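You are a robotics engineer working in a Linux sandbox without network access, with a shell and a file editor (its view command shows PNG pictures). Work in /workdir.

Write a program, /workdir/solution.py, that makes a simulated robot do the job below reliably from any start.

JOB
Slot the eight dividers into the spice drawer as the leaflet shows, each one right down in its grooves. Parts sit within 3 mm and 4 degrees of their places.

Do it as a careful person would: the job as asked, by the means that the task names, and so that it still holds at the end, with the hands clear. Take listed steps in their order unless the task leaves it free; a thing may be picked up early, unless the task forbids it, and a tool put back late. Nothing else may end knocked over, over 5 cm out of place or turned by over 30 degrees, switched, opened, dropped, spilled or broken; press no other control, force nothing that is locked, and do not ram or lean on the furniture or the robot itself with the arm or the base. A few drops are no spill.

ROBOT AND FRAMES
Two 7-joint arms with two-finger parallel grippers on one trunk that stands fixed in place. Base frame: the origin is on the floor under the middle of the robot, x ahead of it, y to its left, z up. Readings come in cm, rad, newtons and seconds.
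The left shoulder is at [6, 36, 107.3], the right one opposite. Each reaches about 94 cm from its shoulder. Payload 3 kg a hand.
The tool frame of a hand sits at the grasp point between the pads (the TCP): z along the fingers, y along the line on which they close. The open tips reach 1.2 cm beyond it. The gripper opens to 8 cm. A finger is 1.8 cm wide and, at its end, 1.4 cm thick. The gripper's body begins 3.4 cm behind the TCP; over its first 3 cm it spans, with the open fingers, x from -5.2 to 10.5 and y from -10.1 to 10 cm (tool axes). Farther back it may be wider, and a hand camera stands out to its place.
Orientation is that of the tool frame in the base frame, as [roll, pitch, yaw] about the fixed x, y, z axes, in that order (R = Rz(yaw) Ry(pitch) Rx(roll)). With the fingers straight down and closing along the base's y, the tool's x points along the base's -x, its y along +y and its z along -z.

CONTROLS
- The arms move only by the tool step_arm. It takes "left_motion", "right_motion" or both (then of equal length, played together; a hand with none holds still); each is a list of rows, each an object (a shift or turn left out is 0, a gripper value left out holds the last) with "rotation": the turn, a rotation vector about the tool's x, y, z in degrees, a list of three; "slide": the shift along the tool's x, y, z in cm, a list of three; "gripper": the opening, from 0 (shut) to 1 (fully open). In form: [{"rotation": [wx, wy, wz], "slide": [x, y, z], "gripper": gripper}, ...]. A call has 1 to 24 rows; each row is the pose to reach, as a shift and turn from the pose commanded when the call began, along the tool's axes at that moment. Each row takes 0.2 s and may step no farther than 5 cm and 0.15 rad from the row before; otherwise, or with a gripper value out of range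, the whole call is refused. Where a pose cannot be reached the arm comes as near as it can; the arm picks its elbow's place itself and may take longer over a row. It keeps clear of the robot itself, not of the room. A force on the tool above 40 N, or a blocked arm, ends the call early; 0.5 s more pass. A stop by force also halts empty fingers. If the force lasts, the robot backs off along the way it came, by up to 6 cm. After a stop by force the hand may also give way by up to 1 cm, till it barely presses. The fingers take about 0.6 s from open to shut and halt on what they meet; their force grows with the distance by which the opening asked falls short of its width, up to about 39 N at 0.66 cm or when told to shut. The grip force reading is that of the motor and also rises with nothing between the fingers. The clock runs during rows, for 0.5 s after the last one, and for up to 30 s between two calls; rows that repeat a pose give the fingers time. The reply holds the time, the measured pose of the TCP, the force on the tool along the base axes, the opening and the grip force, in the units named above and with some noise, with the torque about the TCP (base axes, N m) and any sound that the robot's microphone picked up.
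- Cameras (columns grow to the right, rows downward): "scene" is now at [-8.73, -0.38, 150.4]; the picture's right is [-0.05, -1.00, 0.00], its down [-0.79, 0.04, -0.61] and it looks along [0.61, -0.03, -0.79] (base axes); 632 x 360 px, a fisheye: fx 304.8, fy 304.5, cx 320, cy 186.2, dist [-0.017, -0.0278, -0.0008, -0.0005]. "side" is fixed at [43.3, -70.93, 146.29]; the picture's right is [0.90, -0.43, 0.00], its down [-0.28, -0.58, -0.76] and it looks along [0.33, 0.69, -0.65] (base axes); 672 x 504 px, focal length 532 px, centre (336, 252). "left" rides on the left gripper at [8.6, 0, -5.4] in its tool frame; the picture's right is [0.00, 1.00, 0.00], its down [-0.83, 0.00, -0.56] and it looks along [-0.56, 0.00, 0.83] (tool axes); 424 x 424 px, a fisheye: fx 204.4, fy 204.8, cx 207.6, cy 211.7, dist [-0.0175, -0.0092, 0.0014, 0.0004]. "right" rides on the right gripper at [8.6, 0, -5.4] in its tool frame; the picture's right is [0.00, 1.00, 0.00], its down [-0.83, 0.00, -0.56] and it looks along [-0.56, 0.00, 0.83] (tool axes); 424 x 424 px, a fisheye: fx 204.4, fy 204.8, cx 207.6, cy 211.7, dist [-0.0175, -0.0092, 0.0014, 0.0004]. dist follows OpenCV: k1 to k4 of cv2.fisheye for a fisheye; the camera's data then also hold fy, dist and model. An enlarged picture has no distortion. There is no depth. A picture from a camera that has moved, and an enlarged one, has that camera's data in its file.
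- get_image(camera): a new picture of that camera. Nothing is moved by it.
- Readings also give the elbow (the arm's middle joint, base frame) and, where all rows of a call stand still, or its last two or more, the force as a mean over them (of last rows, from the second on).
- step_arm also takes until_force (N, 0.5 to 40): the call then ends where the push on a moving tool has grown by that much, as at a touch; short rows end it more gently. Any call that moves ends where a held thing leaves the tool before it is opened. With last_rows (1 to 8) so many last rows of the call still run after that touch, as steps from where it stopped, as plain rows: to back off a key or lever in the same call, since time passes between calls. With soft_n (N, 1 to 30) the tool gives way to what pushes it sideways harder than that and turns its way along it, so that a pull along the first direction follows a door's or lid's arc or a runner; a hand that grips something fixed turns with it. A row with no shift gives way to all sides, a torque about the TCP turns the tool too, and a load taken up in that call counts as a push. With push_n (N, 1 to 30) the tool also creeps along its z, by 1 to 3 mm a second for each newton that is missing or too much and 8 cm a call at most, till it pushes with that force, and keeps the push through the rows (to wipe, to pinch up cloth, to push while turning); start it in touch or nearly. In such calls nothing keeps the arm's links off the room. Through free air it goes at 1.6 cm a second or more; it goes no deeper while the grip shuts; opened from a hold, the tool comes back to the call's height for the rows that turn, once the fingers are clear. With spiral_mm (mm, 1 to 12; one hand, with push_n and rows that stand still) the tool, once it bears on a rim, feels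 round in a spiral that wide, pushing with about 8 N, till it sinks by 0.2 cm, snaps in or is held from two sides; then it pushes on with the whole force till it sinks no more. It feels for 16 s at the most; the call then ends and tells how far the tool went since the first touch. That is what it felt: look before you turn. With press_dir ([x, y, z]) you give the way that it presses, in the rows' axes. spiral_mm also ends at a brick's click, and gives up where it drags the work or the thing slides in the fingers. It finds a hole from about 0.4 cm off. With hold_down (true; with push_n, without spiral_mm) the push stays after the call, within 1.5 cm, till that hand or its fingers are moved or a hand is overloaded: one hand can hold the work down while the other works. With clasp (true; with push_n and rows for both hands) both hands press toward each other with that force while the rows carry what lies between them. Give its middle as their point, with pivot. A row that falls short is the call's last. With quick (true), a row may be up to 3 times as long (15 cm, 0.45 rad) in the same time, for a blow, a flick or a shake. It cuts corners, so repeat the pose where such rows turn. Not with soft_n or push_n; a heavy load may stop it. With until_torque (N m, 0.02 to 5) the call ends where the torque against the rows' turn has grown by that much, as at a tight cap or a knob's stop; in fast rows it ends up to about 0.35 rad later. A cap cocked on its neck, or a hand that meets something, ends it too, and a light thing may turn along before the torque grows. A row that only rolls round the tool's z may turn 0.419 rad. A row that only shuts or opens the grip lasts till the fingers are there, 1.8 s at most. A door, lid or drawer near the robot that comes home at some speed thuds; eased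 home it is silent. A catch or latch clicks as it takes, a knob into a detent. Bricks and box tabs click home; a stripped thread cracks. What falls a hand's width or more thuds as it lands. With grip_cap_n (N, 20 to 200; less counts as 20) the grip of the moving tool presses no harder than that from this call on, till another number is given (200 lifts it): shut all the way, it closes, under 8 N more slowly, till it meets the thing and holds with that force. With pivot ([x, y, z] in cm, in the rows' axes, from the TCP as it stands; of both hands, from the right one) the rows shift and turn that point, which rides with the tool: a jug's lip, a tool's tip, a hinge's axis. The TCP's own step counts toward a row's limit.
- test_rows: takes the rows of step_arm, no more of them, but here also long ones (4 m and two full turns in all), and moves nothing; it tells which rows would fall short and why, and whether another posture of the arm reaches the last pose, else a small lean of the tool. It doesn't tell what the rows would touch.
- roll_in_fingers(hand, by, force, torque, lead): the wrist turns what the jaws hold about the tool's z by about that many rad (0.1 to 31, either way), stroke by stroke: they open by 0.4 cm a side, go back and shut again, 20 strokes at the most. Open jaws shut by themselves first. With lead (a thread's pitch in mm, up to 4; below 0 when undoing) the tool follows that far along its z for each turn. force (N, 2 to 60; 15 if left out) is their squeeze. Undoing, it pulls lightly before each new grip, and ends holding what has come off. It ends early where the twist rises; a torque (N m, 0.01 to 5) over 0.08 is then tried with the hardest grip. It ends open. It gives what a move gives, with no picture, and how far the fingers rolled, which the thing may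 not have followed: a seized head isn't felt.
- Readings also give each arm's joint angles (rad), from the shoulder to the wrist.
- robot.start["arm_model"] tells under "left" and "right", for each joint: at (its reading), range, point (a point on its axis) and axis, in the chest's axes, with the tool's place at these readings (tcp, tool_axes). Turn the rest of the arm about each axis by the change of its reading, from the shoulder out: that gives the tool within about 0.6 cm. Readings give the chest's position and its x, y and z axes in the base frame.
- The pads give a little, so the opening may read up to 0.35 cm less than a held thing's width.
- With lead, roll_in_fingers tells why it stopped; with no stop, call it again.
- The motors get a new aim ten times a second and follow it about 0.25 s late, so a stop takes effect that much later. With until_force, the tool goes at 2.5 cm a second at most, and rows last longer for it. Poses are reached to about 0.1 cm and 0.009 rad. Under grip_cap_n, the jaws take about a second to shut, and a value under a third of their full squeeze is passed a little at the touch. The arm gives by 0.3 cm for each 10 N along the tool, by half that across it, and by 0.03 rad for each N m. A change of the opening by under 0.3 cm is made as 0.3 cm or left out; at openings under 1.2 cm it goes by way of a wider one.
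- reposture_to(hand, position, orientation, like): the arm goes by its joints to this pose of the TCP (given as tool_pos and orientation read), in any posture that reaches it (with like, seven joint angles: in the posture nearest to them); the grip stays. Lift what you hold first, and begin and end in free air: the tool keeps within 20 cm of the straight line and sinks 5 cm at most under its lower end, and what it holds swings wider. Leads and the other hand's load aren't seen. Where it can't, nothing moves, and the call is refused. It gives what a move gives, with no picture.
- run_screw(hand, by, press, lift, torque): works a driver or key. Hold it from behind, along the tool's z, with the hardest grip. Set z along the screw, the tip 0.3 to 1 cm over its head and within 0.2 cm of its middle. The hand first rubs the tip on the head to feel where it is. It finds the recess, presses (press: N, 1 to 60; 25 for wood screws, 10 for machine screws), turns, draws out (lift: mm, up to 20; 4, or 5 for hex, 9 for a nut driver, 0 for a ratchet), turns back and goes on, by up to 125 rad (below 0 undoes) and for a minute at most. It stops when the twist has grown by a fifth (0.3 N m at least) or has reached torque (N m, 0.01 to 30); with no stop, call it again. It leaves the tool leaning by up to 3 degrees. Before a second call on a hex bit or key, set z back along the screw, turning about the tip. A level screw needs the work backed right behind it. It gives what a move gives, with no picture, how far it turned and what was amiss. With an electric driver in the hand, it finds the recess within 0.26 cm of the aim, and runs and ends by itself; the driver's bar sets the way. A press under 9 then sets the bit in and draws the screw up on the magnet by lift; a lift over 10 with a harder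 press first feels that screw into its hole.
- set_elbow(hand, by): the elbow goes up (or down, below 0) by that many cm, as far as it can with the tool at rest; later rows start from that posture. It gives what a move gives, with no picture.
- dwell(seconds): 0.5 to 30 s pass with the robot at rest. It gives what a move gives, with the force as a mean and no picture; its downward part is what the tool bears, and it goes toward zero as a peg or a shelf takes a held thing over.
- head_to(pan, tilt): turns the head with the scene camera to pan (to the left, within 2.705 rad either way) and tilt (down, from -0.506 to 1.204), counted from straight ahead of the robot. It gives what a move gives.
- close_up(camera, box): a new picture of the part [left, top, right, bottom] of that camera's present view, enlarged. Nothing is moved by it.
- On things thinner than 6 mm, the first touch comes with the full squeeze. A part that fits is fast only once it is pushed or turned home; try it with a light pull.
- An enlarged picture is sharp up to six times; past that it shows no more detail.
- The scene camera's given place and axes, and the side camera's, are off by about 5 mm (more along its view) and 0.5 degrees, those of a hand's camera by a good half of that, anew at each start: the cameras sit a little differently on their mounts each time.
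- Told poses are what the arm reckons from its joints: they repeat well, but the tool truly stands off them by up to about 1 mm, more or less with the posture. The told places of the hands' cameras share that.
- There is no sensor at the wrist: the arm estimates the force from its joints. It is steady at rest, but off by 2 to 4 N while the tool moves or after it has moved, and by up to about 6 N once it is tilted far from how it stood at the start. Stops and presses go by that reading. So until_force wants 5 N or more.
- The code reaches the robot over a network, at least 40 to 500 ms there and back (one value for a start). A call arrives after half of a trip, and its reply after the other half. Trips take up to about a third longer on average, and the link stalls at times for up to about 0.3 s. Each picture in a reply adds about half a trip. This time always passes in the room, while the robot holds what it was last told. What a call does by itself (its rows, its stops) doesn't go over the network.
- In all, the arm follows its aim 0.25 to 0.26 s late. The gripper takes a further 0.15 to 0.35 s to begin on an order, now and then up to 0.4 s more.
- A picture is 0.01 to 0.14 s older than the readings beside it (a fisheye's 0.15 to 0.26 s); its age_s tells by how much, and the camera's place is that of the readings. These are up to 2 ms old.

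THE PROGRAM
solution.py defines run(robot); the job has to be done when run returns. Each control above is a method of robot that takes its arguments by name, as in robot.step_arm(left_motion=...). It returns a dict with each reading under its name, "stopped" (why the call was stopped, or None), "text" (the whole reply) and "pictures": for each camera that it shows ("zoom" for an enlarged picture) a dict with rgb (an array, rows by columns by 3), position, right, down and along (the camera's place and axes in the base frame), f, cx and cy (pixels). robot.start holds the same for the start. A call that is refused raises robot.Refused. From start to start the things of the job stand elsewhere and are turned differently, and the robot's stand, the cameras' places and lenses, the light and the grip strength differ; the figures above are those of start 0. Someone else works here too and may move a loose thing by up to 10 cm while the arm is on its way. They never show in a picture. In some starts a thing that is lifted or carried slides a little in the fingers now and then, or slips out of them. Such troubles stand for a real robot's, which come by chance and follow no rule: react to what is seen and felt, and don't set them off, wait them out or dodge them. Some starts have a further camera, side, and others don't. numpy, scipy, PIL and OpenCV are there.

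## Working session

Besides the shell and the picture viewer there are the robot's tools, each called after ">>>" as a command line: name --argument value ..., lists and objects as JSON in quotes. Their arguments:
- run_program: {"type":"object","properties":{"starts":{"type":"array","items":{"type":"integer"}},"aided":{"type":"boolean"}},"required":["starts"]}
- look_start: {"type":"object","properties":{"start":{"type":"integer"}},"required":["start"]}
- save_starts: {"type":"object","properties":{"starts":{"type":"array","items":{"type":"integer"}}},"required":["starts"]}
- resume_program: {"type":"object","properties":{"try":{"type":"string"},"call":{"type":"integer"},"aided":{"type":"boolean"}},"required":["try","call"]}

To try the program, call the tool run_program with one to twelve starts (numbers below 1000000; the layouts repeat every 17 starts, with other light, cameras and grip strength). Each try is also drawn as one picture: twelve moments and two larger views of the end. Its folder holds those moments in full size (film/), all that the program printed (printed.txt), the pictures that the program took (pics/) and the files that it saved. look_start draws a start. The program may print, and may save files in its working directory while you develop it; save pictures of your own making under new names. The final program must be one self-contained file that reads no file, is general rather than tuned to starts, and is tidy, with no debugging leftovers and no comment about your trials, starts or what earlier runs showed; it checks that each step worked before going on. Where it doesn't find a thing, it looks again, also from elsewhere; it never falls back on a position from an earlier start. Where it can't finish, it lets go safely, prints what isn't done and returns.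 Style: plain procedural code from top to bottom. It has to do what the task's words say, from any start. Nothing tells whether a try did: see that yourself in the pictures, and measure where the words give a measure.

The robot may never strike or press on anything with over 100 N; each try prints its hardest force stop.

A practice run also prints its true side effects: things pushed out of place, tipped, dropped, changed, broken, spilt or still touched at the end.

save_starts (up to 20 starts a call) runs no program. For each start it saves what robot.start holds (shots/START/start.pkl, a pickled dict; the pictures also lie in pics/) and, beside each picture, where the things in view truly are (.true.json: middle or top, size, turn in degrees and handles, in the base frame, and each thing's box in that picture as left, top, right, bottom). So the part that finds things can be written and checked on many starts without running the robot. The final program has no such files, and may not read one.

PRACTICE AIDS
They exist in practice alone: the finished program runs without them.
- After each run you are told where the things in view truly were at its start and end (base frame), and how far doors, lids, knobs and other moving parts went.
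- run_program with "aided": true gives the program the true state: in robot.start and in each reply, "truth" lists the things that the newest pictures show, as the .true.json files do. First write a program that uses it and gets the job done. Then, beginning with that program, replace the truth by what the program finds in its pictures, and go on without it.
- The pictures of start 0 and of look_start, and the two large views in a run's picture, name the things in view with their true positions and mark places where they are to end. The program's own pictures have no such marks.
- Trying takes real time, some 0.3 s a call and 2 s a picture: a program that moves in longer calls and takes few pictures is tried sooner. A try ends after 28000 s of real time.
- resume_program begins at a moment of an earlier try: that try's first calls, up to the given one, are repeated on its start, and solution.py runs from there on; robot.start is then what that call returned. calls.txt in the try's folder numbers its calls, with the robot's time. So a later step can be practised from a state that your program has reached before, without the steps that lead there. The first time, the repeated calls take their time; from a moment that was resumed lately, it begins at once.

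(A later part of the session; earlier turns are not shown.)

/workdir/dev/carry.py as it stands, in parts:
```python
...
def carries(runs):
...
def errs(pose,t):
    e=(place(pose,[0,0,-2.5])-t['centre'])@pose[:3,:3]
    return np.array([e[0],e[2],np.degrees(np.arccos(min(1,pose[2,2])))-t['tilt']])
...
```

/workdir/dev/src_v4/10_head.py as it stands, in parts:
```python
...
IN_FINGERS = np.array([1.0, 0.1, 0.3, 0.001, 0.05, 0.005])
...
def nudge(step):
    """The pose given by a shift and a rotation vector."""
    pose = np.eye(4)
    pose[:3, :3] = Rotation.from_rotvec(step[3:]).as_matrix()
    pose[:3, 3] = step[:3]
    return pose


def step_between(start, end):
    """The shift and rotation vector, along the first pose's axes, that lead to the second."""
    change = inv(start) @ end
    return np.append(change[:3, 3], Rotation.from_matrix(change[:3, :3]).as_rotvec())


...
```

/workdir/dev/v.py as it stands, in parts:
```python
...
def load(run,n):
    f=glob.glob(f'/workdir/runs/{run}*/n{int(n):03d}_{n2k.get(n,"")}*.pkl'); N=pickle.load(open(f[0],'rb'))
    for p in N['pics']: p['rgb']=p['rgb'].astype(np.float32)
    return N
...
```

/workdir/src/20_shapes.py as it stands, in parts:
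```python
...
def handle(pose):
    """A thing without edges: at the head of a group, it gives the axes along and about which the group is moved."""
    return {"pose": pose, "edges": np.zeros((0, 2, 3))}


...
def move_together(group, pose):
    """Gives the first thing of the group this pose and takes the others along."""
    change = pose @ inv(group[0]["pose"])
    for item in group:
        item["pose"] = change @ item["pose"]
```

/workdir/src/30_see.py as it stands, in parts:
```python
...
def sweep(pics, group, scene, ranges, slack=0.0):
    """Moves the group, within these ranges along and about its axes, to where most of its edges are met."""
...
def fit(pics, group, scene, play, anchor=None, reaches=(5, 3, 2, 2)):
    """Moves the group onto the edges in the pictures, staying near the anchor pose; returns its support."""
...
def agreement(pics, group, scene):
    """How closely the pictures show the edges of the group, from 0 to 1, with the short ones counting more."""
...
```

```bash
cd /workdir && cat src/60_job.py
```

```text
# ---------------------------------------------------------------- finding the things

def begin(robot):
    """All that the program keeps track of. A group is a piece of furniture and the dividers that stand in it."""
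    start, stands = robot.start, []
    for kinds, half, blocks in ((("long", "short") * 2, 11.3, (-8.4, -2.2, 2.2, 8.4)), (("cross",) * 4, 11, (-7, 7))):
        parts = [dict(make_divider(kind), pose=frame(x, 0, BASE + HEIGHT, -90)) for kind, x in zip(kinds, LANES)]
        stands.append([dict(make_stand(half, blocks), pose=np.eye(4))] + parts)
    chest = np.array(start["chest position"]), np.array(start["chest axes"])
    return {"robot": robot, "now": start, "drawer": [dict(make_drawer(), pose=np.eye(4))], "stands": stands,
            "held": None, "loose": [], "mount": {hand: np.eye(4) for hand in SIDE}, "chance": np.random.default_rng(0),
            "shoulder": {hand: chest[0] + start["arm_model"][hand]["point"][0] @ chest[1] for hand in SIDE}}


def everything(job):
    return job["drawer"] + standing(job) + job["loose"] + ([job["held"]["part"]] if job["held"] else [])


def group_of(job, part):
    return next(group for group in [job["drawer"]] + job["stands"] if any(item is part for item in group))


def regroup(job, part, into):
    """Takes a divider off the list that it is on, or out of the hand, and adds it to another list."""
    for group in [job["drawer"], job["loose"]] + job["stands"]:
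        group[:] = but(part, group)
    job["held"] = None
    into.append(part)


def over(job, hand, point, height, heading=0):
    """The upright tool pose at this height over the table that is as near to a point as the arm likes."""
    out = point[:2] - job["shoulder"][hand][:2]
    return frame(*(job["shoulder"][hand][:2] + unit(out) * min(norm(out), 73)), TABLE + height, heading) @ DOWN


def find(job, group, spots, within):
    """Searches for a group round these spots: with the head's camera and, if that fails, with a hand's from above."""
    others = [item for rest in [job["drawer"]] + job["stands"] if rest is not group for item in rest]
    for hand in SIDE:
        park(job, hand)
    job["robot"].head_to(pan=0, tilt=0.62)
    job["now"] = job["robot"].dwell(seconds=0.5)
    table = np.array([[x, y, TABLE + 3] for x in (50, 108) for y in (-66, 66)])
    pic = picture(job, "scene", picture(job, "scene"), table)
    share = search(pic, group, others, spots, within)
    log('find', group[0]['kind'], say(group[0]['pose']), round(share, 2))  # DBG
    note('find', pics=[pic], scene=everything(job), group=group)  # DBG
    for spot in spots:
        if share < 0.5:
            hand = max(free_hands(job), key=lambda name: SIDE[name] * spot[1])
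            use(job, hand)
            go(job, hand, over(job, hand, np.array(spot), 30), rest=2)
            share = search(picture(job, hand), group, others, [spot], within)
            log('find by hand', group[0]['kind'], say(group[0]['pose']), round(share, 2))  # DBG
    if share < 0.5:
        raise Trouble(f"the {group[0]['kind']} was not found")


def locate(job, pics, group, play=ON_TABLE):
    """Measures where a group is from a hand's pictures; if it is not about where it was, it is searched for anew."""
    before = levelled(group[0]["pose"])
    tried = [(fit(pics, group, everything(job), play, before), group[0]["pose"])]
    if tried[0][0] < 0.65:
        move_together(group, before)
        sweep(pics, group, everything(job), (4, 4, 0, 0, 0, 0.1), 0.3)
        sweep(pics, group, everything(job), (1, 1, 0, 0, 0, 0.04), 0.1)
        tried.append((fit(pics, group, everything(job), play, reaches=(6, 4, 3, 2, 2)), group[0]["pose"]))
    share, pose = max(tried, key=lambda trial: trial[0])
    move_together(group, pose)
    log('locate', group[0]['kind'], say(group[0]['pose']), round(share, 2), np.round(step_between(before, group[0]['pose']) * [1, 1, 1, 100, 100, 100], 2))  # DBG
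    note('locate', pics=pics, scene=everything(job), group=group)  # DBG
    if share < (0.4 if apart(group[0], before) < 1.5 else 0.6):
        move_together(group, before)
        find(job, group, [before[:2, 3]], 14)
        raise Trouble(f"the {group[0]['kind']} was not where it had been")


def look_over(job, hand, group):
    """Measures a group from above."""
    use(job, hand)
    go(job, hand, over(job, hand, group[0]["pose"][:3, 3], 20), rest=2)
    pic = picture(job, hand)
    locate(job, [pic], group, ROUGHLY_ON_TABLE)
    return pic


def calibrate(job, hand):
    """Measures how the hand's camera sits on its mount, from views of the drawer from three sides."""
    drawer, lens = job["drawer"], frame(8.6, 0, -5.4)
    pics = [look_over(job, hand, drawer)]
    for heading in (-55, -110):
        go(job, hand, over(job, hand, drawer[0]["pose"][:3, 3], 15, heading * SIDE[hand]), rest=2)
        pics.append(picture(job, hand))
    anchor, play, told = levelled(drawer[0]["pose"]), np.append(ON_TABLE, CAMERA_PLAY), job["mount"][hand]
    mount = told
    for reach in (9, 6, 4, 3, 2, 2):
        seen = [(pic, find_edges(pic, marks, reach)) for pic, marks in outlines(pics, drawer, everything(job))]
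        pose = drawer[0]["pose"]
        lever = np.vstack([np.hstack([leverage(m, pose), -leverage(m, pic["tool"] @ mount @ lens)]) for pic, m in seen])
        strayed = np.append(step_between(anchor, pose), step_between(lens, mount @ lens))
        step = solve(lever, *joined([marks for _, marks in seen]), strayed, play)
        move_together(drawer, pose @ nudge(step[:6]))
        old, mount = mount, mount @ lens @ nudge(step[6:]) @ inv(lens)
        for pic in pics:
            pic["eye"] = pic["tool"] @ mount @ inv(pic["tool"] @ old) @ pic["eye"]
    log('calibrate', hand, np.round(step_between(lens, mount @ lens) * [1, 1, 1, 100, 100, 100], 2), say(drawer[0]['pose']), [round(float(support([p], drawer, everything(job))), 2) for p in pics])  # DBG
    note('calibrate', pics=pics, scene=everything(job), group=drawer)  # DBG
    if min(support([pic], drawer, everything(job)) for pic in pics) < 0.5:
        raise Trouble(f"the views of the {hand} hand's camera do not agree")
    job["mount"][hand] = mount


def find_table_edge(job, hand):
    """Measures how near the robot the table ends."""
    nearest, y = corners_of(job["drawer"][0])[:, 0].min(), job["drawer"][0]["pose"][1, 3]
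    for back in (0, 8):
        go(job, hand, over(job, hand, np.array([nearest + 2 - back, y]), 28), rest=2)
        job["edge"], strength = table_edge(picture(job, hand), nearest + 3)
        log('edge', job['edge'], strength)  # DBG
        if strength > 0.2:
            return
    raise Trouble("the table's edge was not found")


def examine(job, part, slot):
    """Measures how a divider stands in its lane or its grooves, from above and beside the spot where it is held."""
    group, (_, hand, grip, _) = group_of(job, part), best_way(job, part, slot)
    views = [raised(part["pose"] @ grip, 8) @ frame(y=aside) for aside in (-7, 7)]
    use(job, hand)
    go(job, hand, max(views, key=lambda view: margin(job, hand, view)), grip=0.35, rest=2)
    pics = [picture(job, hand)]
    locate(job, pics, group)
    if part["kind"] == "short":
        pics.append(picture(job, hand, pics[0], corners_of(part)))
    before = part['pose']  # DBG
    if group is job["drawer"]:
        share = fit(pics, [part], everything(job), IN_GROOVES)
    else:
        guesses = [(part["pose"], [], 0), (part["pose"], [(2, 0.3, 0, 0, 0, 0)], 0.03)]
        share = best_fit(pics, [part], everything(job), IN_LANE, guesses)
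        turn_right_way(pics[-1:], part, [np.eye(4), frame(yaw=180)], 1.0)
    log('part', part['kind'], round(share, 2), np.round(step_between(before, part['pose']) * [1, 1, 1, 100, 100, 100], 2))  # DBG
    note('part', pics=pics, scene=everything(job), group=[part], before=before)  # DBG
    if share < 0.55:
        regroup(job, part, job["loose"])
        raise Trouble(f"a {part['kind']} divider is not where it should stand")


def look_for(job, part):
    """Finds a loose divider from three sides round its last pose; returns the pictures, or none if it is not seen."""
    last = part["pose"]
    for spread in (1, 4):
        spot = last[:3, 3] + job["chance"].normal(0, spread, 3)
        hand = max(SIDE, key=lambda name: margin(job, name, frame(*spot[:2], TABLE) @ DOWN))
        use(job, hand)
        middle, pics = job["chance"].uniform(-20, 20) - twist(job, hand, frame(*spot) @ DOWN)[1], []
        for heading in middle + np.array([110, 0, -110]) * SIDE[hand]:
            go(job, hand, over(job, hand, place(frame(*spot, heading), [-5, 0, 0]), 22, heading), grip=0.35, rest=2)
            pics.append(picture(job, hand))
        note('loose', pics=pics, scene=but(part, everything(job)), group=[part])  # DBG
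        share = fit_loose(pics, part, but(part, everything(job)), job["edge"], job["chance"])
        log('loose', part['kind'], round(share, 2), say(part['pose'] @ frame(z=-2.5)), [(t['centre'], t['yaw'], t.get('tilt')) for t in sorted(pics[1]['truth'] or [], key=lambda t: norm(place(part['pose'], [0, 0, -2.5]) - t['centre']))[:1]])  # DBG
        if share > 0.45:
            return pics
        part["pose"] = levelled(last, 0)
    return []


def look_at_work(job):
    """Measures the drawer, and how the divider sits in the fingers, in the same pictures; tells how far it had slid."""
    hand, part, grip = (job["held"][name] for name in ("hand", "part", "grip"))
    before = part["pose"] = tool(job, hand) @ inv(grip)
    whole = picture(job, hand)
    near = [place(tool(job, hand), [[low, -2, 0], [high, 2, 0]]) for low, high in ((-3, 4.5), (4, 10))]
    pics = [whole] + [picture(job, hand, whole, points) for points in near]
    locate(job, pics, job["drawer"])
    before = part["pose"] = tool(job, hand) @ inv(grip)
    share = fit_held(pics, part, everything(job))
    log('held', part['kind'], round(share, 2), np.round(step_between(before, part['pose']) * [1, 1, 1, 100, 100, 100], 2), 'in drawer', say(inv(job['drawer'][0]['pose']) @ part['pose']))  # DBG
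    note('held', pics=pics, scene=everything(job), group=[part], before=before)  # DBG
    if share < 0.25:
        raise Trouble("the divider in the fingers could not be made out")
    job["held"]["grip"] = inv(part["pose"]) @ tool(job, hand)
    return step_between(before, part["pose"])


# ---------------------------------------------------------------- handling

def slide_drawer(job, goal):
    """Takes the drawer by a wall, slides it over the table toward a pose and measures where it has come to."""
    drawer = job["drawer"]
    hand, grip, width = wall_grip(job, goal)
    use(job, hand)
    go(job, hand, raised(drawer[0]["pose"] @ grip, 9), grip=(width + 2.4) / 8, rest=2)
    locate(job, [picture(job, hand)], drawer)
    go(job, hand, raised(drawer[0]["pose"] @ grip, 3))
    go(job, hand, drawer[0]["pose"] @ grip, pace=1.5, until_force=8)
    set_grip(job, hand, 0)
    if abs(opening(job, hand) - width) > 0.5:
        raise Trouble("the fingers did not close on the drawer's wall")
    grip = inv(drawer[0]["pose"]) @ tool(job, hand)
    move(job, hand, levelled(goal, drawer[0]["pose"][2, 3]) @ grip, pace=1, until_force=20)
    move_together(drawer, levelled(tool(job, hand) @ inv(grip)))
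    set_grip(job, hand, width + 2)
    lift_clear(job, hand)
    look_over(job, hand, drawer)


def take(job, hand, part, grip, askew=np.eye(4)):
    """Takes a divider by its top edge or across its height."""
    width, goal = width_of(grip), part["pose"] @ grip @ askew
    go(job, hand, goal @ frame(z=-2.8), grip=(width + 1.6) / 8)
    if move(job, hand, goal, pace=1, until_force=8):
        settle(job, hand, goal)
    if norm(step_between(goal, tool(job, hand))[:3]) > 0.4:
        raise Trouble("the fingers did not get round the divider")
    set_grip(job, hand, 0)
    if abs(opening(job, hand) - width) > 0.3:
        let_go(job, hand)
        raise Trouble("the fingers did not close on the divider")
    off = step_between(grip, inv(part["pose"]) @ tool(job, hand)) * [1, 0, 1, width == HEIGHT, 1, 0]
    regroup(job, part, [])
    job["held"] = {"hand": hand, "part": part, "grip": grip @ nudge(off), "mishaps": 0}


def lift(job):
    """Lifts the held divider clear, and checks that it has come along and nothing else with it."""
    hand, part, grip = (job["held"][name] for name in ("hand", "part", "grip"))
    start = tool(job, hand)
    lift_clear(job, hand)
    if abs(opening(job, hand) - width_of(grip)) > 0.3:
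        raise Trouble("the divider slipped out of the fingers")
    if job["now"][hand + "_force"][2] < -9:
        move(job, hand, start, pace=1)
        regroup(job, part, job["loose"])
        raise Trouble("the divider is stuck")


def take_from_stand(job, part, slot):
    """Looks at a divider in its lane and takes it."""
    examine(job, part, slot)
    _, hand, grip, _ = best_way(job, part, slot)
    use(job, hand)
    go(job, hand, raised(part["pose"] @ grip, 6), rest=2)
    locate(job, [picture(job, hand)], group_of(job, part))
    take(job, hand, part, grip)


def pick_up(job, part, slot, pics):
    """Takes a loose divider that these pictures show, after a closer look; tells whether there is a way to."""
    for _ in range(2):
        ways, before = pick_up_ways(job, part, slot, everything(job)), part["pose"]
        if not ways:
            return False
        hand, grip, askew = ways[0]
        above = part["pose"] @ grip @ askew @ frame(z=-7)
        use(job, hand)
        lift_clear(job, hand)
        go(job, hand, raised(above, max(0, TABLE + 15 - above[2, 3])))
        go(job, hand, above, rest=2)
        pics = pics + [picture(job, hand)]
        turn_right_way(pics, part, FLIPS, 1.0)
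        share = fit(pics, [part], everything(job), LOOSE)
        log('closer', round(share, 2), np.round(step_between(before, part['pose']) * [1, 1, 1, 100, 100, 100], 2))  # DBG
        note('closer', pics=pics, scene=everything(job), group=[part])  # DBG
        if share > 0.4 and apart(part, before) < 1:
            take(job, hand, part, grip, askew)
            return True
    raise Trouble(f"the views of the fallen {part['kind']} divider do not agree")


def drag(job, part, hand, width, start, end):
    """Presses the spread fingertips on a lying divider, and drags it over the table."""
    use(job, hand)
    lift_clear(job, hand)
    go(job, hand, raised(start, 12), grip=width / 8)
    move(job, hand, raised(start, 1.2), pace=2.5, until_force=8)
    press = {"push_n": 8, "press_dir": (-start[2, :3]).tolist()}
    move(job, hand, tool(job, hand), rest=10, **press)
    move(job, hand, raised(end, tool(job, hand)[2, 3] - end[2, 3]), pace=0.8, **press)
    part["pose"] = tool(job, hand) @ inv(start) @ part["pose"]
    lift_clear(job, hand)


def make_room(job, part, slot):
    """Drags a loose divider into the open, or else slides the drawer away from it; tells whether either was of use."""
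    way = drag_way(job, part, slot, but(part, everything(job)))
    if way:
        drag(job, part, *way)
        return True
    poses, efforts = drawer_slides(job)
    merits = gap(job["drawer"][0], poses, [part]).clip(None, 8) - efforts
    log('room', round(merits[efforts.argmin()], 1), round(merits.max(), 1), say(poses[merits.argmax()]))  # DBG
    if merits.max() < merits[efforts.argmin()] + 0.7:
        return False
    slide_drawer(job, poses[merits.argmax()])
    return True


def fetch(job, slots):
    """Takes a divider for these places: a fallen one if it can be had, else the one in its stand nearest the drawer."""
    slot = slots[0]
    for part in job["loose"][::-1]:
        pics = look_for(job, part)
        if pics and seated_in(job, part, slots):
            return regroup(job, part, job["drawer"])
        if pics and pick_up(job, part, slot, pics):
            return
        if all(abs(place(inv(job["drawer"][0]["pose"]), centre_of(part))[:2]) < (HALF_WIDE, HALF_DEEP)):
            raise Trouble(f"the {part['kind']} divider that fell into the drawer could not be taken")
        if pics and make_room(job, part, slot):
            raise Trouble(f"there was no room round the fallen {part['kind']} divider")
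    spares = [item for item in standing(job) if item["kind"] == slot[0]]
    if not spares:
        raise Trouble(f"the fallen {slot[0]} divider could not be taken")
    part = min(spares, key=lambda item: (best_way(job, item, slot)[0] < -50, abs(item["pose"][1, 3])))
    take_from_stand(job, part, within_reach(job, part, slots))


def hand_over(job, slot):
    """Passes a divider that is held across its height to the other hand, which takes it by its top edge."""
    giver, part, grip = (job["held"][name] for name in ("hand", "part", "grip"))
    taker, (_, then, part["pose"]) = other(giver), meeting(job, giver, grip, slot)
    use(job, giver)
    here, there = tool(job, giver), part["pose"] @ grip
    go(job, giver, frame(*(there - here)[:3, 3]) @ here, pace=3)
    go(job, giver, there, pace=3)
    go(job, taker, part["pose"] @ then @ frame(z=-16), grip=0.5)
    go(job, taker, part["pose"] @ then @ frame(z=-6), rest=2)
    pics, pose = [picture(job, hand) for hand in SIDE], tool(job, giver)
    before = part["pose"] = pose @ inv(grip)
    guesses = [(pose @ frame(pitch=sag), [(1, 0, 0, 0.3, 0.2, 0)], 0.03) for sag in (0, -20, 20)]
    share = best_fit(pics, [handle(pose), part], everything(job), LOOSE, [(pose, [], 0)] + guesses)
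    turn_right_way(pics, part, FLIPS, 2.0)
    log('meeting', round(share, 2), np.round(step_between(before, part['pose']) * [1, 1, 1, 100, 100, 100], 2))  # DBG
    note('meeting', pics=pics, scene=everything(job), group=[part])  # DBG
    if share < 0.3:
        raise Trouble("the divider in the fingers could not be made out")
    job["held"]["grip"] = inv(part["pose"]) @ pose
    if apart(part, before) > 4:
        raise Trouble("the divider had turned in the fingers")
    take(job, taker, part, then)
    let_go(job, giver)
    go(job, giver, tool(job, giver) @ frame(z=-10))
    park(job, giver)


def insert(job, slot):
    """Carries the held divider over its grooves, lowers it and lets go. One that binds deep in its grooves is let go
    there, to find its own way to the drawer's floor."""
    held, drawer, along = job["held"], job["drawer"][0], 0.0
    _, hand, _, goal = best_way(job, held["part"], slot)

    def aim(height):
        return drawer["pose"] @ goal @ frame(x=along, z=height) @ held["grip"]

    use(job, hand)
    go(job, hand, aim(9), pace=3.5, rest=2)
    look_at_work(job)
    for _ in range(4):
        go(job, hand, aim(6.4), pace=1.5)
        go(job, hand, aim(5.7), pace=1, rest=2)
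        look_at_work(job)
        settle(job, hand, aim(5.7))
        press_down(job, hand, aim(3.6), 7)
        slid = look_at_work(job)
        if step_between(tool(job, hand), aim(3.6))[2] < 0.6 and abs(slid[4]) < 0.04:
            break
        along += 0.3 * np.sign(slid[4]) * (abs(slid[4]) > 0.02)
    else:
        raise Trouble("the divider does not enter its grooves")
    press_down(job, hand, aim(-0.3), 12)
    log('down', say(inv(drawer['pose']) @ tool(job, hand) @ inv(job['held']['grip'])))  # DBG
    above = tool(job, hand)[2, 3] - aim(0)[2, 3]
    if above > 2 or above > 0.5 and abs(look_at_work(job)[4]) > 0.04:
        raise Trouble("the divider stops short of the drawer's floor")
    set_grip(job, hand, 1.8)
    held["part"]["pose"] = drawer["pose"] @ goal
    regroup(job, held["part"], job["drawer"])
    lift_clear(job, hand)


# ---------------------------------------------------------------- the steps of the job

def get_bearings(job):
    """Finds the drawer, the stands and the table's edge, and measures the hands' cameras."""
    attempt(job, find, job["drawer"], [(78, 0)], 22)
    for group in job["stands"]:
        attempt(job, find, group, [(78, -33), (78, 33)], 22)
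    for hand in ("right", "left"):
        attempt(job, calibrate, hand)
        attempt(job, look_over, hand, max(job["stands"], key=lambda group: group[0]["pose"][1, 3] * SIDE[hand]))
    attempt(job, find_table_edge, "left")


def bring_near(job, slots):
    """Slides the drawer until the arms reach these places in it about as well as they can."""
    for _ in range(4):
        goal, best = drawer_spot(job, slots)
        if eases(job, slots, job["drawer"][0]["pose"][None]).min() >= min(best - 2, 3):
            return
        slide_drawer(job, goal)


def within_reach(job, part, slots):
    """The first of these places to which an arm can take a divider, after sliding the drawer if need be."""
    if all(best_way(job, part, slot)[0] < -50 for slot in slots):
        bring_near(job, slots[:1])
    for slot in slots:
        if best_way(job, part, slot)[0] > -50:
            return slot
    raise Trouble("the drawer could not be brought into reach")


def seated_in(job, part, slots):
    """That one of these places in which a divider stands right down, or None."""
    for slot in slots:
        off = min(apart(part, pose) for pose in seats(job["drawer"][0]["pose"], slot))
        if off < 3: log('seated', round(off, 2))  # DBG
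        if off < 0.3:
            return slot
    return None


def put_in(job, slots):
    """Gets a divider into one of these places, from whatever state an earlier attempt has left, and checks it there.
    Returns the place."""
    if not job["held"] and not seated_in(job, job["drawer"][-1], slots):
        fetch(job, slots)
    if job["held"]:
        lift(job)
        if width_of(job["held"]["grip"]) == HEIGHT:
            hand_over(job, slots[0])
        insert(job, within_reach(job, job["held"]["part"], slots))
    part = job["drawer"][-1]
    examine(job, part, seated_in(job, part, slots))
    slot = seated_in(job, part, slots)
    if not slot:
        regroup(job, part, job["loose"])
        raise Trouble(f"a {part['kind']} divider is not right down in its grooves")
    return slot


def put_back(job):
    """Slides the drawer back to about where it stood."""
    drawer = job["drawer"][0]
    for _ in range(3):
        if apart(drawer, job["home"]) > 4.5:
            poses, _ = drawer_slides(job)
            slide_drawer(job, min(poses, key=lambda pose: apart(dict(drawer, pose=pose), job["home"])))
    if norm((drawer["pose"] - job["home"])[:2, 3]) > 4.5:
        raise Trouble("the drawer could not be slid back")


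def set_down(job):
    """Lowers the held divider over the drawer until it rests on something, and lets go of it."""
    hand, part, grip = (job["held"][name] for name in ("hand", "part", "grip"))
    use(job, hand)
    heading = twist(job, hand, tool(job, hand))[0]
    move(job, hand, over(job, hand, job["drawer"][0]["pose"][:3, 3], 16, heading), pace=3, until_force=10)
    move(job, hand, raised(tool(job, hand), TABLE + 2 - tool(job, hand)[2, 3]), pace=1, until_force=6)
    part["pose"] = tool(job, hand) @ inv(grip)
    regroup(job, part, job["loose"])
    let_go(job, hand)
    lift_clear(job, hand)


def recover(job):
    """After a mishap: takes note of a divider that has left the fingers, frees the hands and lifts them clear. A
    divider that is held badly is set down, to be taken afresh."""
    held, job["now"] = job["held"], job["robot"].dwell(seconds=0.5)
    if held and opening(job, held["hand"]) < THICK / 2:
        held["part"]["pose"] = tool(job, held["hand"]) @ inv(held["grip"])
        regroup(job, held["part"], job["loose"])
    for hand in free_hands(job):
        if job["now"][hand + "_finger_force"] > 5 or tool(job, hand)[2, 2] > -0.9:
            let_go(job, hand)
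    for hand in SIDE:
        lift_clear(job, hand)
    if job["held"]:
        held["mishaps"] += 1
        if held["mishaps"] > 2 or abs(opening(job, held["hand"]) - width_of(held["grip"])) > 0.5:
            set_down(job)


def attempt(job, step, *details):
    """Carries out a step; after a mishap it recovers and begins the step again, up to ten times."""
    for job["mishaps"] in range(11):
        try:
            return step(job, *details)
        except (Trouble, job["robot"].Refused) as trouble:
            log('TROUBLE', trouble)  # DBG
            recover(job)
            if job["mishaps"] == 10:
                raise
            print(f"Trying again: {trouble}.")


def run(robot):
    job, to_do = begin(robot), list(LEAFLET)
    try:
        get_bearings(job)
        job["home"] = levelled(job["drawer"][0]["pose"])
        attempt(job, bring_near, to_do)
        while to_do:
            log('=====', to_do[0], job['now']['time'])  # DBG
            to_do.remove(attempt(job, put_in, [slot for slot in to_do if slot[0] == to_do[0][0]]))
        attempt(job, put_back)
        print("All eight dividers are down in their grooves.")
    except (Trouble, robot.Refused) as trouble:
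        print(f"Stopped: {trouble}. Not done: {', '.join(slot[0] + ' divider' for slot in to_do) or 'drawer back'}.")
        if job["held"]:
            set_down(job)
    for hand in SIDE:
        park(job, hand)
```

```bash
cd /workdir && ls dev runs && for f in h.py carry.py heldt.py alias.py tail_move.py tail_drop.py tail_obs.py; do echo "--- $f"; cat dev/$f; done
```

```text
dev:
alias.py
base.py
bench.py
carry.py
core0.py
drops.py
exp.py
h.py
heldt.py
io_.py
lset.py
plan.py
scan.py
slips.py
solution_prev.py
solution_v1_dev.py
src_v1
src_v2
src_v3
src_v4
stand_cal.py
stand_cal2.py
t1.py
t2.py
t3.py
t4.py
t5.py
t6.py
t7.py
t8.py
tail_drop.py
tail_move.py
tail_obs.py
td.py
td2.py
tl.py
tl2.py
tl3.py
tw.py
v.py
vg.py
vh.py
vl.py
vr.py
vs.py
vs2.py

runs:
002_start0
003_start0
003_start1
003_start2
003_start3
003_start4
003_start5
003_start6
003_start7
003_start8
004_start10
004_start11
004_start12
004_start13
004_start14
004_start15
004_start16
004_start9
005_start0
005_start1
005_start15
005_start2
005_start3
005_start6
006_start3
007_start3
008_start3
009_start17
009_start18
009_start19
009_start21
009_start22
009_start23
010_start24
010_start25
010_start26
010_start27
010_start28
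010_start29
010_start30
010_start31
010_start32
010_start33
010_start37
010_start39
011_start26
012_start26
013_start22
013_start24
013_start28
013_start29
013_start32
013_start33
014_start3
015_start0
015_start1
015_start3
015_start4
015_start5
015_start6
016_start0
016_start1
016_start3
016_start4
017_start0
017_start10
017_start2
017_start3
017_start4
017_start5
017_start6
017_start7
017_start8
017_start9
018_start0
018_start11
018_start12
018_start2
018_start3
018_start5
018_start6
018_start7
018_start8
018_start9
019_start0
019_start11
019_start13
019_start14
019_start2
019_start3
019_start5
019_start6
019_start7
019_start8
020_start11
021_start11
022_start0
022_start13
022_start14
022_start2
022_start3
022_start5
022_start7
022_start8
023_start1
023_start10
023_start11
023_start12
023_start4
023_start5
023_start6
023_start9
024_start12
024_start15
024_start16
024_start2
024_start6
--- h.py
import sys,time,glob,re; sys.path.insert(0,'/workdir/dev')
from io_ import *
_src=''.join(open(f).read() for f in sorted(glob.glob('/workdir/src/*.py')))
log=print
exec(compile('\n'.join('' if l.rstrip().endswith('# DBG') else l for l in _src.split('\n')),'src','exec'))
def aspic(c):
    c=dict(c); T=np.eye(4); T[:3,:3]=np.column_stack([c['right'],c['down'],c['along']]); T[:3,3]=c['position']
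    c['eye']=T; c['rgb']=c['rgb'].astype(np.float32); c['hands']=[]; return c
def draw(pic,group,scene,scale=2):
    im=cv2.resize(pic['rgb'].clip(0,255).astype(np.uint8),None,fx=scale,fy=scale,interpolation=cv2.INTER_CUBIC)
    for _,m in outlines([pic],group,scene):
        m=find_edges(pic,m,2); ok=(m['weight']>0)&(abs(m['off'])<np.hypot(m['size'],.02)); cl=norm(m['change'],axis=1)>1.5
        for p,k,c in zip(m['pixel'],ok,cl):
            cv2.circle(im,tuple(((p+.5)*scale*8-4).astype(int)),8,(0,255,0) if k else (255,0,0) if c else (0,0,255),-1,cv2.LINE_AA,3)
    return im
def true_poses(s):
    T=truth(s); D=[t for t in T if t['name']=='spice drawer'][0]
    d=frame(*D['centre'][:2],TABLE,D['yaw'])@frame(y=1.9)
    out=[d]
    for names in (('long divider','short divider'),('cross divider',)):
        ts=[t for t in T if t['name'] in names]
        out.append(frame(*np.mean([t['centre'][:2] for t in ts],0),TABLE,ts[0]['yaw']-90))
    return out
EDGE=[58.5,58,53,55,54,56.5,61,60,59,59,55,53,60,50.5,52,58,52]
def groups():
    D=make_drawer(); D['pose']=np.eye(4); out=[[D]]
    for kinds,half,blocks in ((('long','short')*2,11.3,(-8.4,-2.2,2.2,8.4)),(('cross',)*4,11,(-7,7))):
        S=make_stand(half,blocks); S['pose']=np.eye(4); g=[S]
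        for k,x in zip(kinds,LANES):
            p=make_divider(k); p['pose']=frame(x,0,5.9,-90); g.append(p)
        out.append(g)
    return out
--- carry.py
from h import *
def carries(runs):
    for d in sorted(sum([glob.glob(f'/workdir/runs/{a}*') for a in runs],[])):
        cur=[]; last=None
        for f in sorted(glob.glob(d+'/n*_held.pkl')):
            N=pickle.load(open(f,'rb')); p=N['group'][0]; T=N['pics'][0].get('truth')
            if not T: continue
            tl=N['pics'][0]['tool']; g0=inv(N['before'])@tl; g1=inv(p['pose'])@tl
            t=min([t for t in T if t['name'].startswith(p['kind'])],key=lambda t:norm(centre_of(p)-t['centre']),default=None)
            if t is None or norm(centre_of(p)-t['centre'])>3: continue
            if last is None or abs(g0-last).max()>1e-3:
                if cur: yield cur
                cur=[]
            cur.append(dict(f=f,tool=tl,g0=g0,g1=g1,t=t,kind=p['kind'])); last=g1
        if cur: yield cur
def errs(pose,t):
    e=(place(pose,[0,0,-2.5])-t['centre'])@pose[:3,:3]
    return np.array([e[0],e[2],np.degrees(np.arccos(min(1,pose[2,2])))-t['tilt']])
if __name__=='__main__':
    C=list(carries(sys.argv[1:])); pickle.dump(C,open('/tmp/carries.pkl','wb'))
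    for kind in LENGTH:
        A=np.array([[*errs(r['tool']@inv(c[0]['g0']),r['t']),*errs(r['tool']@inv(r['g1']),r['t'])] for c in C for r in c if r['kind']==kind])
        print(kind,len(A),'carries',sum(c[0]['kind']==kind for c in C))
        for q in (50,80,90,95,99): print('  ',q,'first grip',np.percentile(abs(A[:,:3]),q,axis=0).round(2),'estimate',np.percentile(abs(A[:,3:]),q,axis=0).round(2))
    for c in C:
        e=[errs(r['tool']@inv(c[0]['g0']),r['t']) for r in c]
        if (abs(e[0])>[.3,.3,2.2]).any(): print(c[0]['f'][14:-9],c[0]['kind'],len(c),'first',e[0].round(1),'est',errs(c[0]['tool']@inv(c[0]['g1']),c[0]['t']).round(1),'hold',c[0]['g0'][0,3].round(1))
--- heldt.py
from h import *
for f in sorted(sum([glob.glob(f'/workdir/runs/{a}*/n*_held.pkl') for a in sys.argv[2:]],[])):
    N=pickle.load(open(f,'rb')); p=N['group'][0]
    if p['kind']!=sys.argv[1]: continue
    T=N['pics'][0].get('truth') or []
    c=centre_of(p); t=min(T,key=lambda t:norm(c-t['centre']),default=None)
    if t is None: continue
    print(f[14:],'est',c.round(2),'pitch %.1f'%np.degrees(np.arcsin(-p['pose'][2,0])),'true',t['centre'],t.get('tilt'),t['yaw'], 'grip',(inv(p['pose'])@N['pics'][0]['tool'])[:3,3].round(2))
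--- alias.py
from h import *
import random
fs=sorted(sum([glob.glob(f'/workdir/runs/{a}*/n*_locate.pkl') for a in sys.argv[2:]],[]))
random.seed(0); fs=random.sample(fs,min(len(fs),int(sys.argv[1])))
res=[]
t0=time.time()
for f in fs:
    N=pickle.load(open(f,'rb')); pics=N['pics'][:1]; g=N['group']; scene=N['scene']
    for p in pics: p['rgb']=p['rgb'].astype(np.float32)
    pose=g[0]['pose']; s=support(pics,g,scene); alts=[]
    for d in ([(5.6,0),(-5.6,0),(0,7.6),(0,-7.6)] if g[0]['kind']=='drawer' else [(4.5,0),(-4.5,0),(0,5),(0,-5)]):
        move_together(g,pose@frame(*d)); alts.append(support(pics,g,scene))
    res.append((g[0]['kind'],s,max(alts[:2]),max(alts[2:]),f[14:],len(g)))
print((time.time()-t0)/len(fs))
for k in ('drawer','stand'):
    R=[r for r in res if r[0]==k]; a=np.array([r[1:4] for r in R])
    print(k,len(R),'own',np.percentile(a[:,0],[0,2,10,50]).round(2),'altx',np.percentile(a[:,1],[50,90,100]).round(2),'alty',np.percentile(a[:,2],[50,90,100]).round(2),'gapx',np.percentile(a[:,0]-a[:,1],[0,2,10,50]).round(2))
    for r in sorted(R,key=lambda r:r[1]-max(r[2:4]))[:8]: print('  ',np.round(r[1:4],2),r[4:])
--- tail_move.py


# corrupts the believed pose of a stand or the drawer, as if it had been moved
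_rng = np.random.default_rng()
_examine, _insert, _slide, _count = examine, insert, slide_drawer, {"n": 0}
def _shove(group):
    d, a, turn = _rng.uniform(3, 10), _rng.uniform(0, 360), _rng.uniform(-25, 25)
    p = levelled(group[0]["pose"])
    move_together(group, frame(p[0, 3] + d * np.cos(np.radians(a)), p[1, 3] + d * np.sin(np.radians(a)), TABLE, yaw_of(p) + turn))
    log('MOVED %s %.0f %.0f' % (group[0]['kind'], d, turn))
def examine(job, part, slot):
    if job["mishaps"] == 0 and _rng.random() < 0.3: _shove(group_of(job, part))
    _examine(job, part, slot)
def insert(job, slot):
    if job["mishaps"] == 0 and _rng.random() < 0.3: _shove(job["drawer"])
    _insert(job, slot)
def slide_drawer(job, goal):
    if job["mishaps"] == 0 and _rng.random() < 0.5: _shove(job["drawer"])
    _slide(job, goal)
_run = run
def run(robot):
    import traceback, builtins
    global print
    print = log
    try:
        _run(robot)
    except Exception:
        log(traceback.format_exc()); builtins.print('FAILED', traceback.format_exc()[-200:])
--- tail_drop.py


# injects a drop into the first carry of chosen dividers
_rng = np.random.default_rng()
_insert, _rows_to, _plan = insert, rows_to, {"seen": [], "drop": None}
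FIRST, RANGE = None, (0.05, 0.5)
def rows_to(job, hand, goal, pace):
    rows, last = _rows_to(job, hand, goal, pace)
    if _plan["drop"] is not None:
        t = np.interp(_plan["drop"], [x * x * (3 - 2 * x) for x in np.linspace(0, 1, 50)], np.linspace(0, 1, 50))
        k = int(np.clip(t * len(rows), 1, len(rows) - 1)); _plan["drop"] = None
        rows = rows[:k + 3]; rows[k] = dict(rows[k], gripper=0.2)
        job["now"] = job["robot"].step_arm(**{hand + "_motion": rows})
        set_grip(job, hand, 0)
        log('DROPPED at', say(tool(job, hand) @ DOWN))
        raise Trouble("injected drop")
    return rows, last
def insert(job, slot):
    part = job["held"]["part"]
    use(job, job["held"]["hand"])
    if not any(p is part for p in _plan["seen"]):
        _plan["seen"].append(part)
        if len(_plan["seen"]) > _plan["first"] and not job["loose"]: _plan["drop"] = _rng.uniform(*RANGE)
    _insert(job, slot)
_run = run
def run(robot):
    import traceback, builtins
    global print
    print = log
    _plan["first"] = FIRST if FIRST is not None else int(_rng.choice([0, 2, 4, 6]))
    try:
        _run(robot)
    except Exception:
        log(traceback.format_exc()); builtins.print('FAILED', traceback.format_exc()[-200:])
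--- tail_obs.py


_run = run
def run(robot):
    import traceback
    try:
        _run(robot)
    except Exception:
        log(traceback.format_exc()); print('FAILED', traceback.format_exc()[-200:])
        robot.get_image(camera='scene'); robot.get_image(camera='left'); robot.get_image(camera='right')
```

```bash
cd /workdir/dev && export OMP_NUM_THREADS=1 && cp -r ../src src_v5 && python3 carry.py 019 022 023 024 | head -60; python3 - <<'E'
import pickle
C=pickle.load(open('/tmp/carries.pkl','rb')); print(len(C), sum(map(len,C)))
E
```

```text
long 188 carries 60
   50 first grip [0.07 0.04 0.28] estimate [0.06 0.06 0.36]
   80 first grip [0.13 0.08 0.43] estimate [0.1  0.1  0.69]
   90 first grip [0.17 0.1  0.53] estimate [0.13 0.13 0.85]
   95 first grip [0.18 0.16 0.86] estimate [0.19 0.17 1.03]
   99 first grip [0.21 1.06 6.48] estimate [0.31 0.4  1.45]
cross 334 carries 106
   50 first grip [0.09 0.05 0.33] estimate [0.08 0.13 0.57]
   80 first grip [0.17 0.12 0.52] estimate [0.15 0.21 0.88]
   90 first grip [0.22 0.19 0.64] estimate [0.2  0.28 1.59]
   95 first grip [0.26 0.25 0.79] estimate [0.25 0.36 2.47]
   99 first grip [0.42 0.71 5.25] estimate [0.29 0.45 2.81]
short 184 carries 39
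   50 first grip [0.12 0.05 0.52] estimate [0.08 0.08 0.77]
   80 first grip [0.27 0.1  1.19] estimate [0.18 0.16 3.05]
   90 first grip [0.44 0.15 3.78] estimate [0.22 0.19 4.63]
   95 first grip [0.49 0.23 7.48] estimate [0.27 0.23 5.56]
   99 first grip [ 0.61  0.31 21.71] estimate [ 0.33  0.32 23.63]
019_start7/n164 short 3 first [ 0.1  0.3 -0.6] est [ 0.1  0.3 -0.1] hold -2.6
022_start13/n123 cross 3 first [ 0.3 -0.1  0.2] est [-0.2 -0.5  3.3] hold 5.7
022_start2/n058 cross 3 first [ 0.2  0.7 -5.7] est [ 0.1  0.2 -0.8] hold -5.7
023_start1/n070 cross 3 first [ 0.4 -0.3 -0.8] est [ 0.   0.1 -0.7] hold 5.7
023_start1/n125 cross 3 first [ 0.  -0.4 -1.6] est [-0.2  0.2 -1.9] hold 5.7
023_start1/n144 short 3 first [-0.5 -0.  -0.7] est [-0.1  0.1 -0.1] hold -1.4
023_start1/n167 short 11 first [-0.5  0.  -0.7] est [-0.2 -0.2  4. ] hold -1.4
023_start1/n209 short 6 first [ -0.6   0.1 -24.7] est [ -0.3   0.1 -23.7] hold -0.0
023_start6/n169 short 3 first [-0.3 -0.3 -3.8] est [ 0.2 -0.1  4. ] hold -0.1
023_start9/n084 cross 3 first [ 0.3 -0.1  0.2] est [-0.   0.2  0.9] hold 5.7
205 706
```

```bash
cd /workdir/dev && export OMP_NUM_THREADS=1 && python3 heldt.py short 023_start1 | cut -c1-170; python3 heldt.py short 023_start6 | cut -c1-170
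```

```text
023_start1/n144_held.pkl est [74.17 -0.3  86.44] pitch -0.9 true [74.1, -0.1, 86.3] 1 -3.0 grip [-1.77 -0.17 -1.  ]
023_start1/n147_held.pkl est [74.73 -0.2  83.05] pitch -0.8 true [74.6, 0.0, 82.9] 0 -3.0 grip [-1.75 -0.15 -1.  ]
023_start1/n150_held.pkl est [74.74 -0.29 80.97] pitch 0.4 true [74.6, -0.1, 80.8] 1 -3.0 grip [-1.74 -0.14 -1.01]
023_start1/n167_held.pkl est [61.19  0.4  86.25] pitch 5.0 true [61.4, 0.5, 86.4] 1 177.0 grip [-1.85  0.06 -0.85]
023_start1/n170_held.pkl est [61.29  0.45 83.08] pitch 0.1 true [61.1, 0.6, 83.2] 4 176.0 grip [-2.21  0.08 -0.91]
023_start1/n173_held.pkl est [60.77  0.59 80.85] pitch 1.0 true [60.7, 0.7, 81.1] 4 177.0 grip [-2.13  0.05 -0.86]
023_start1/n176_held.pkl est [60.98  0.5  86.31] pitch -0.2 true [60.8, 0.6, 86.6] 6 177.0 grip [-2.24  0.07 -0.86]
023_start1/n179_held.pkl est [60.85  0.54 83.11] pitch -1.2 true [60.7, 0.7, 83.3] 6 176.0 grip [-2.19  0.08 -0.91]
023_start1/n182_held.pkl est [60.8   0.62 80.93] pitch -0.0 true [60.7, 0.7, 81.1] 5 177.0 grip [-2.16  0.05 -0.93]
023_start1/n185_held.pkl est [60.82  0.57 86.54] pitch -5.9 true [60.7, 0.7, 86.5] 5 177.0 grip [-2.03  0.06 -0.91]
023_start1/n188_held.pkl est [60.87  0.55 83.17] pitch -0.4 true [60.8, 0.7, 83.0] 0 177.0 grip [-1.98  0.07 -1.  ]
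023_start1/n191_held.pkl est [61.06  0.57 80.93] pitch 2.7 true [60.8, 0.7, 80.8] 1 177.0 grip [-2.26  0.08 -1.09]
023_start1/n194_held.pkl est [60.89  0.5  83.05] pitch 1.1 true [60.9, 0.6, 83.0] 3 177.0 grip [-2.06  0.09 -1.05]
023_start1/n197_held.pkl est [61.27  0.58 80.94] pitch -1.4 true [61.1, 0.7, 80.9] 4 177.0 grip [-2.16  0.09 -1.01]
023_start1/n209_held.pkl est [66.25 -0.73 86.64] pitch -1.3 true [66.5, -0.9, 86.5] 25 173.0 grip [-0.33 -0.08 -0.9 ]
023_start1/n212_held.pkl est [6.588e+01 1.000e-02 8.298e+01] pitch 0.8 true [66.1, -0.1, 82.9] 23 174.0 grip [-0.29 -0.09 -0.89]
023_start1/n215_held.pkl est [ 6.592e+01 -1.000e-02  8.101e+01] pitch -0.8 true [66.2, -0.2, 80.9] 24 174.0 grip [-0.24 -0.08 -0.92]
023_start1/n218_held.pkl est [65.95 -0.09 86.37] pitch -0.0 true [66.2, -0.2, 86.2] 24 174.0 grip [-0.27 -0.07 -0.99]
023_start1/n221_held.pkl est [6.584e+01 5.000e-02 8.301e+01] pitch -0.1 true [66.1, -0.1, 82.8] 24 174.0 grip [-0.27 -0.11 -0.97]
023_start1/n224_held.pkl est [ 6.589e+01 -7.000e-02  8.092e+01] pitch -0.2 true [66.2, -0.2, 80.8] 24 174.0 grip [-0.25 -0.1  -0.9 ]
023_start1/n231_held.pkl est [65.94 -0.14 86.52] pitch 0.1 true [65.8, 0.0, 86.4] 1 173.0 grip [-0.07  0.04 -1.08]
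023_start1/n234_held.pkl est [65.44 -0.28 83.09] pitch -0.0 true [65.3, -0.2, 82.9] 1 172.0 grip [-0.05  0.06 -1.12]
023_start1/n237_held.pkl est [65.43 -0.17 80.92] pitch -0.3 true [65.3, -0.1, 80.7] 1 172.0 grip [-0.05  0.04 -1.13]
023_start10/n130_held.pkl est [73.52  0.15 86.22] pitch -0.4 true [73.6, 0.0, 86.2] 0 -2.0 grip [-0.26  0.13 -0.79]
023_start10/n133_held.pkl est [74.03  0.35 83.08] pitch -0.3 true [74.1, 0.2, 83.1] 0 -1.0 grip [-0.23  0.13 -0.82]
023_start10/n136_held.pkl est [74.09  0.28 80.91] pitch 0.2 true [74.1, 0.1, 80.9] 0 -1.0 grip [-0.21  0.13 -0.8 ]
023_start10/n150_held.pkl est [60.2   0.63 86.32] pitch 0.4 true [60.3, 0.5, 86.3] 0 179.0 grip [ 1.36 -0.14 -0.93]
023_start10/n153_held.pkl est [60.28  0.56 83.03] pitch 0.3 true [60.3, 0.4, 83.0] 0 179.0 grip [ 1.35 -0.15 -0.93]
023_start10/n156_held.pkl est [60.31  0.58 80.94] pitch 0.1 true [60.3, 0.4, 80.9] 0 179.0 grip [ 1.34 -0.11 -0.89]
023_start11/n163_held.pkl est [ 70.   -13.2   86.18] pitch 0.2 true [70.0, -13.2, 86.2] 0 -2.0 grip [-0.02  0.03 -0.79]
023_start11/n166_held.pkl est [ 69.73 -13.09  83.08] pitch -1.1 true [69.7, -13.1, 83.1] 1 -2.0 grip [-0.   -0.01 -0.81]
023_start11/n169_held.pkl est [ 69.74 -13.13  80.91] pitch -1.5 true [69.7, -13.2, 80.8] 0 -1.0 grip [ 0.03  0.04 -0.89]
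023_start12/n101_held.pkl est [75.3   4.87 86.55] pitch -0.4 true [75.4, 5.0, 86.5] 0 5.0 grip [ 0.05 -0.12 -0.87]
023_start12/n104_held.pkl est [75.28  4.89 82.98] pitch -0.6 true [75.4, 5.0, 82.9] 0 4.0 grip [ 0.06 -0.11 -0.89]
023_start12/n107_held.pkl est [75.37  4.91 80.76] pitch 1.0 true [75.4, 5.0, 80.8] 1 4.0 grip [ 0.07 -0.12 -0.81]
023_start6/n169_held.pkl est [ 74.65 -11.28  86.59] pitch 9.0 true [74.8, -11.4, 86.7] 5 -54.0 grip [-0.78 -0.06 -1.17]
023_start6/n172_held.pkl est [ 75.28 -12.94  83.65] pitch 1.2 true [75.5, -13.1, 83.7] 3 -54.0 grip [-0.81 -0.07 -1.17]
023_start6/n175_held.pkl est [ 75.45 -13.04  81.57] pitch 2.6 true [75.5, -13.0, 81.7] 3 -55.0 grip [-0.68 -0.06 -1.09]
```

```bash
cd /workdir/dev && export OMP_NUM_THREADS=1 && cat > held2.py <<'E'
from carry import *
import random
from multiprocessing import Pool
TIGHT=np.array([0.15,0.1,0.05,0.001,0.006,0.005])
def cands(pics,part,scene):
    group=[handle(pics[0]['tool']),part]
    sweep(pics,group,scene,(0,0.35,0,0,0,0.012))
    pose,near,far=group[0]['pose'],(0.4,0,0.2,0,0.03,0),(1.4,0,0.8,0,0.14,0)
    out=[]
    for sweeps,play in (([],TIGHT),([],IN_FINGERS),([near],IN_FINGERS),([far,near],IN_FINGERS)):
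        move_together(group,pose)
        for r in sweeps: sweep(pics,group,scene,r)
        s=fit(pics,group,scene,play)
        out.append((agreement(pics,group,scene),s,part['pose']))
    return out
def one(a):
    r,g0,seed=a
    N=pickle.load(open(r['f'],'rb')); pics=N['pics']
    for p in pics: p['rgb']=p['rgb'].astype(np.float32)
    part=N['group'][0]; scene=N['scene']; res={}
    rng=np.random.default_rng(seed)
    for name in ('plain','slid'):
        st=np.zeros(6)
        if name=='slid':
            st[4]=np.radians(rng.choice([-1,1])*rng.uniform(3,7))*rng.integers(0,2); 
            if not st[4]: st[0]=rng.choice([-1,1])*rng.uniform(.3,.9); st[2]=rng.uniform(-.3,.3)
        part['pose']=p0=r['tool']@nudge(st)@inv(g0)
        res[name]=(st,errs(p0,r['t']),[(a_,s,errs(p,r['t']),step_between(p0,p)) for a_,s,p in cands(pics,part,scene)])
    return r['f'],r['kind'],res
if __name__=='__main__':
    C=pickle.load(open('/tmp/carries.pkl','rb')); random.seed(0)
    jobs=[]
    for kind,n in (('long',25),('cross',40),('short',39)):
        cs=[c for c in C if c[0]['kind']==kind]; cs=random.sample(cs,n)
        jobs+=[(r,c[0]['g0'],len(jobs)*10+i*1000+j) for i,c in enumerate(cs) for j,r in enumerate(c[:3])]
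    t=time.time()
    with Pool(2) as P: R=P.map(one,jobs,chunksize=4)
    pickle.dump(R,open('/tmp/held2.pkl','wb')); print(len(R),time.time()-t)
E
timeout 570 python3 held2.py
```

```text
312 218.462411403656
```

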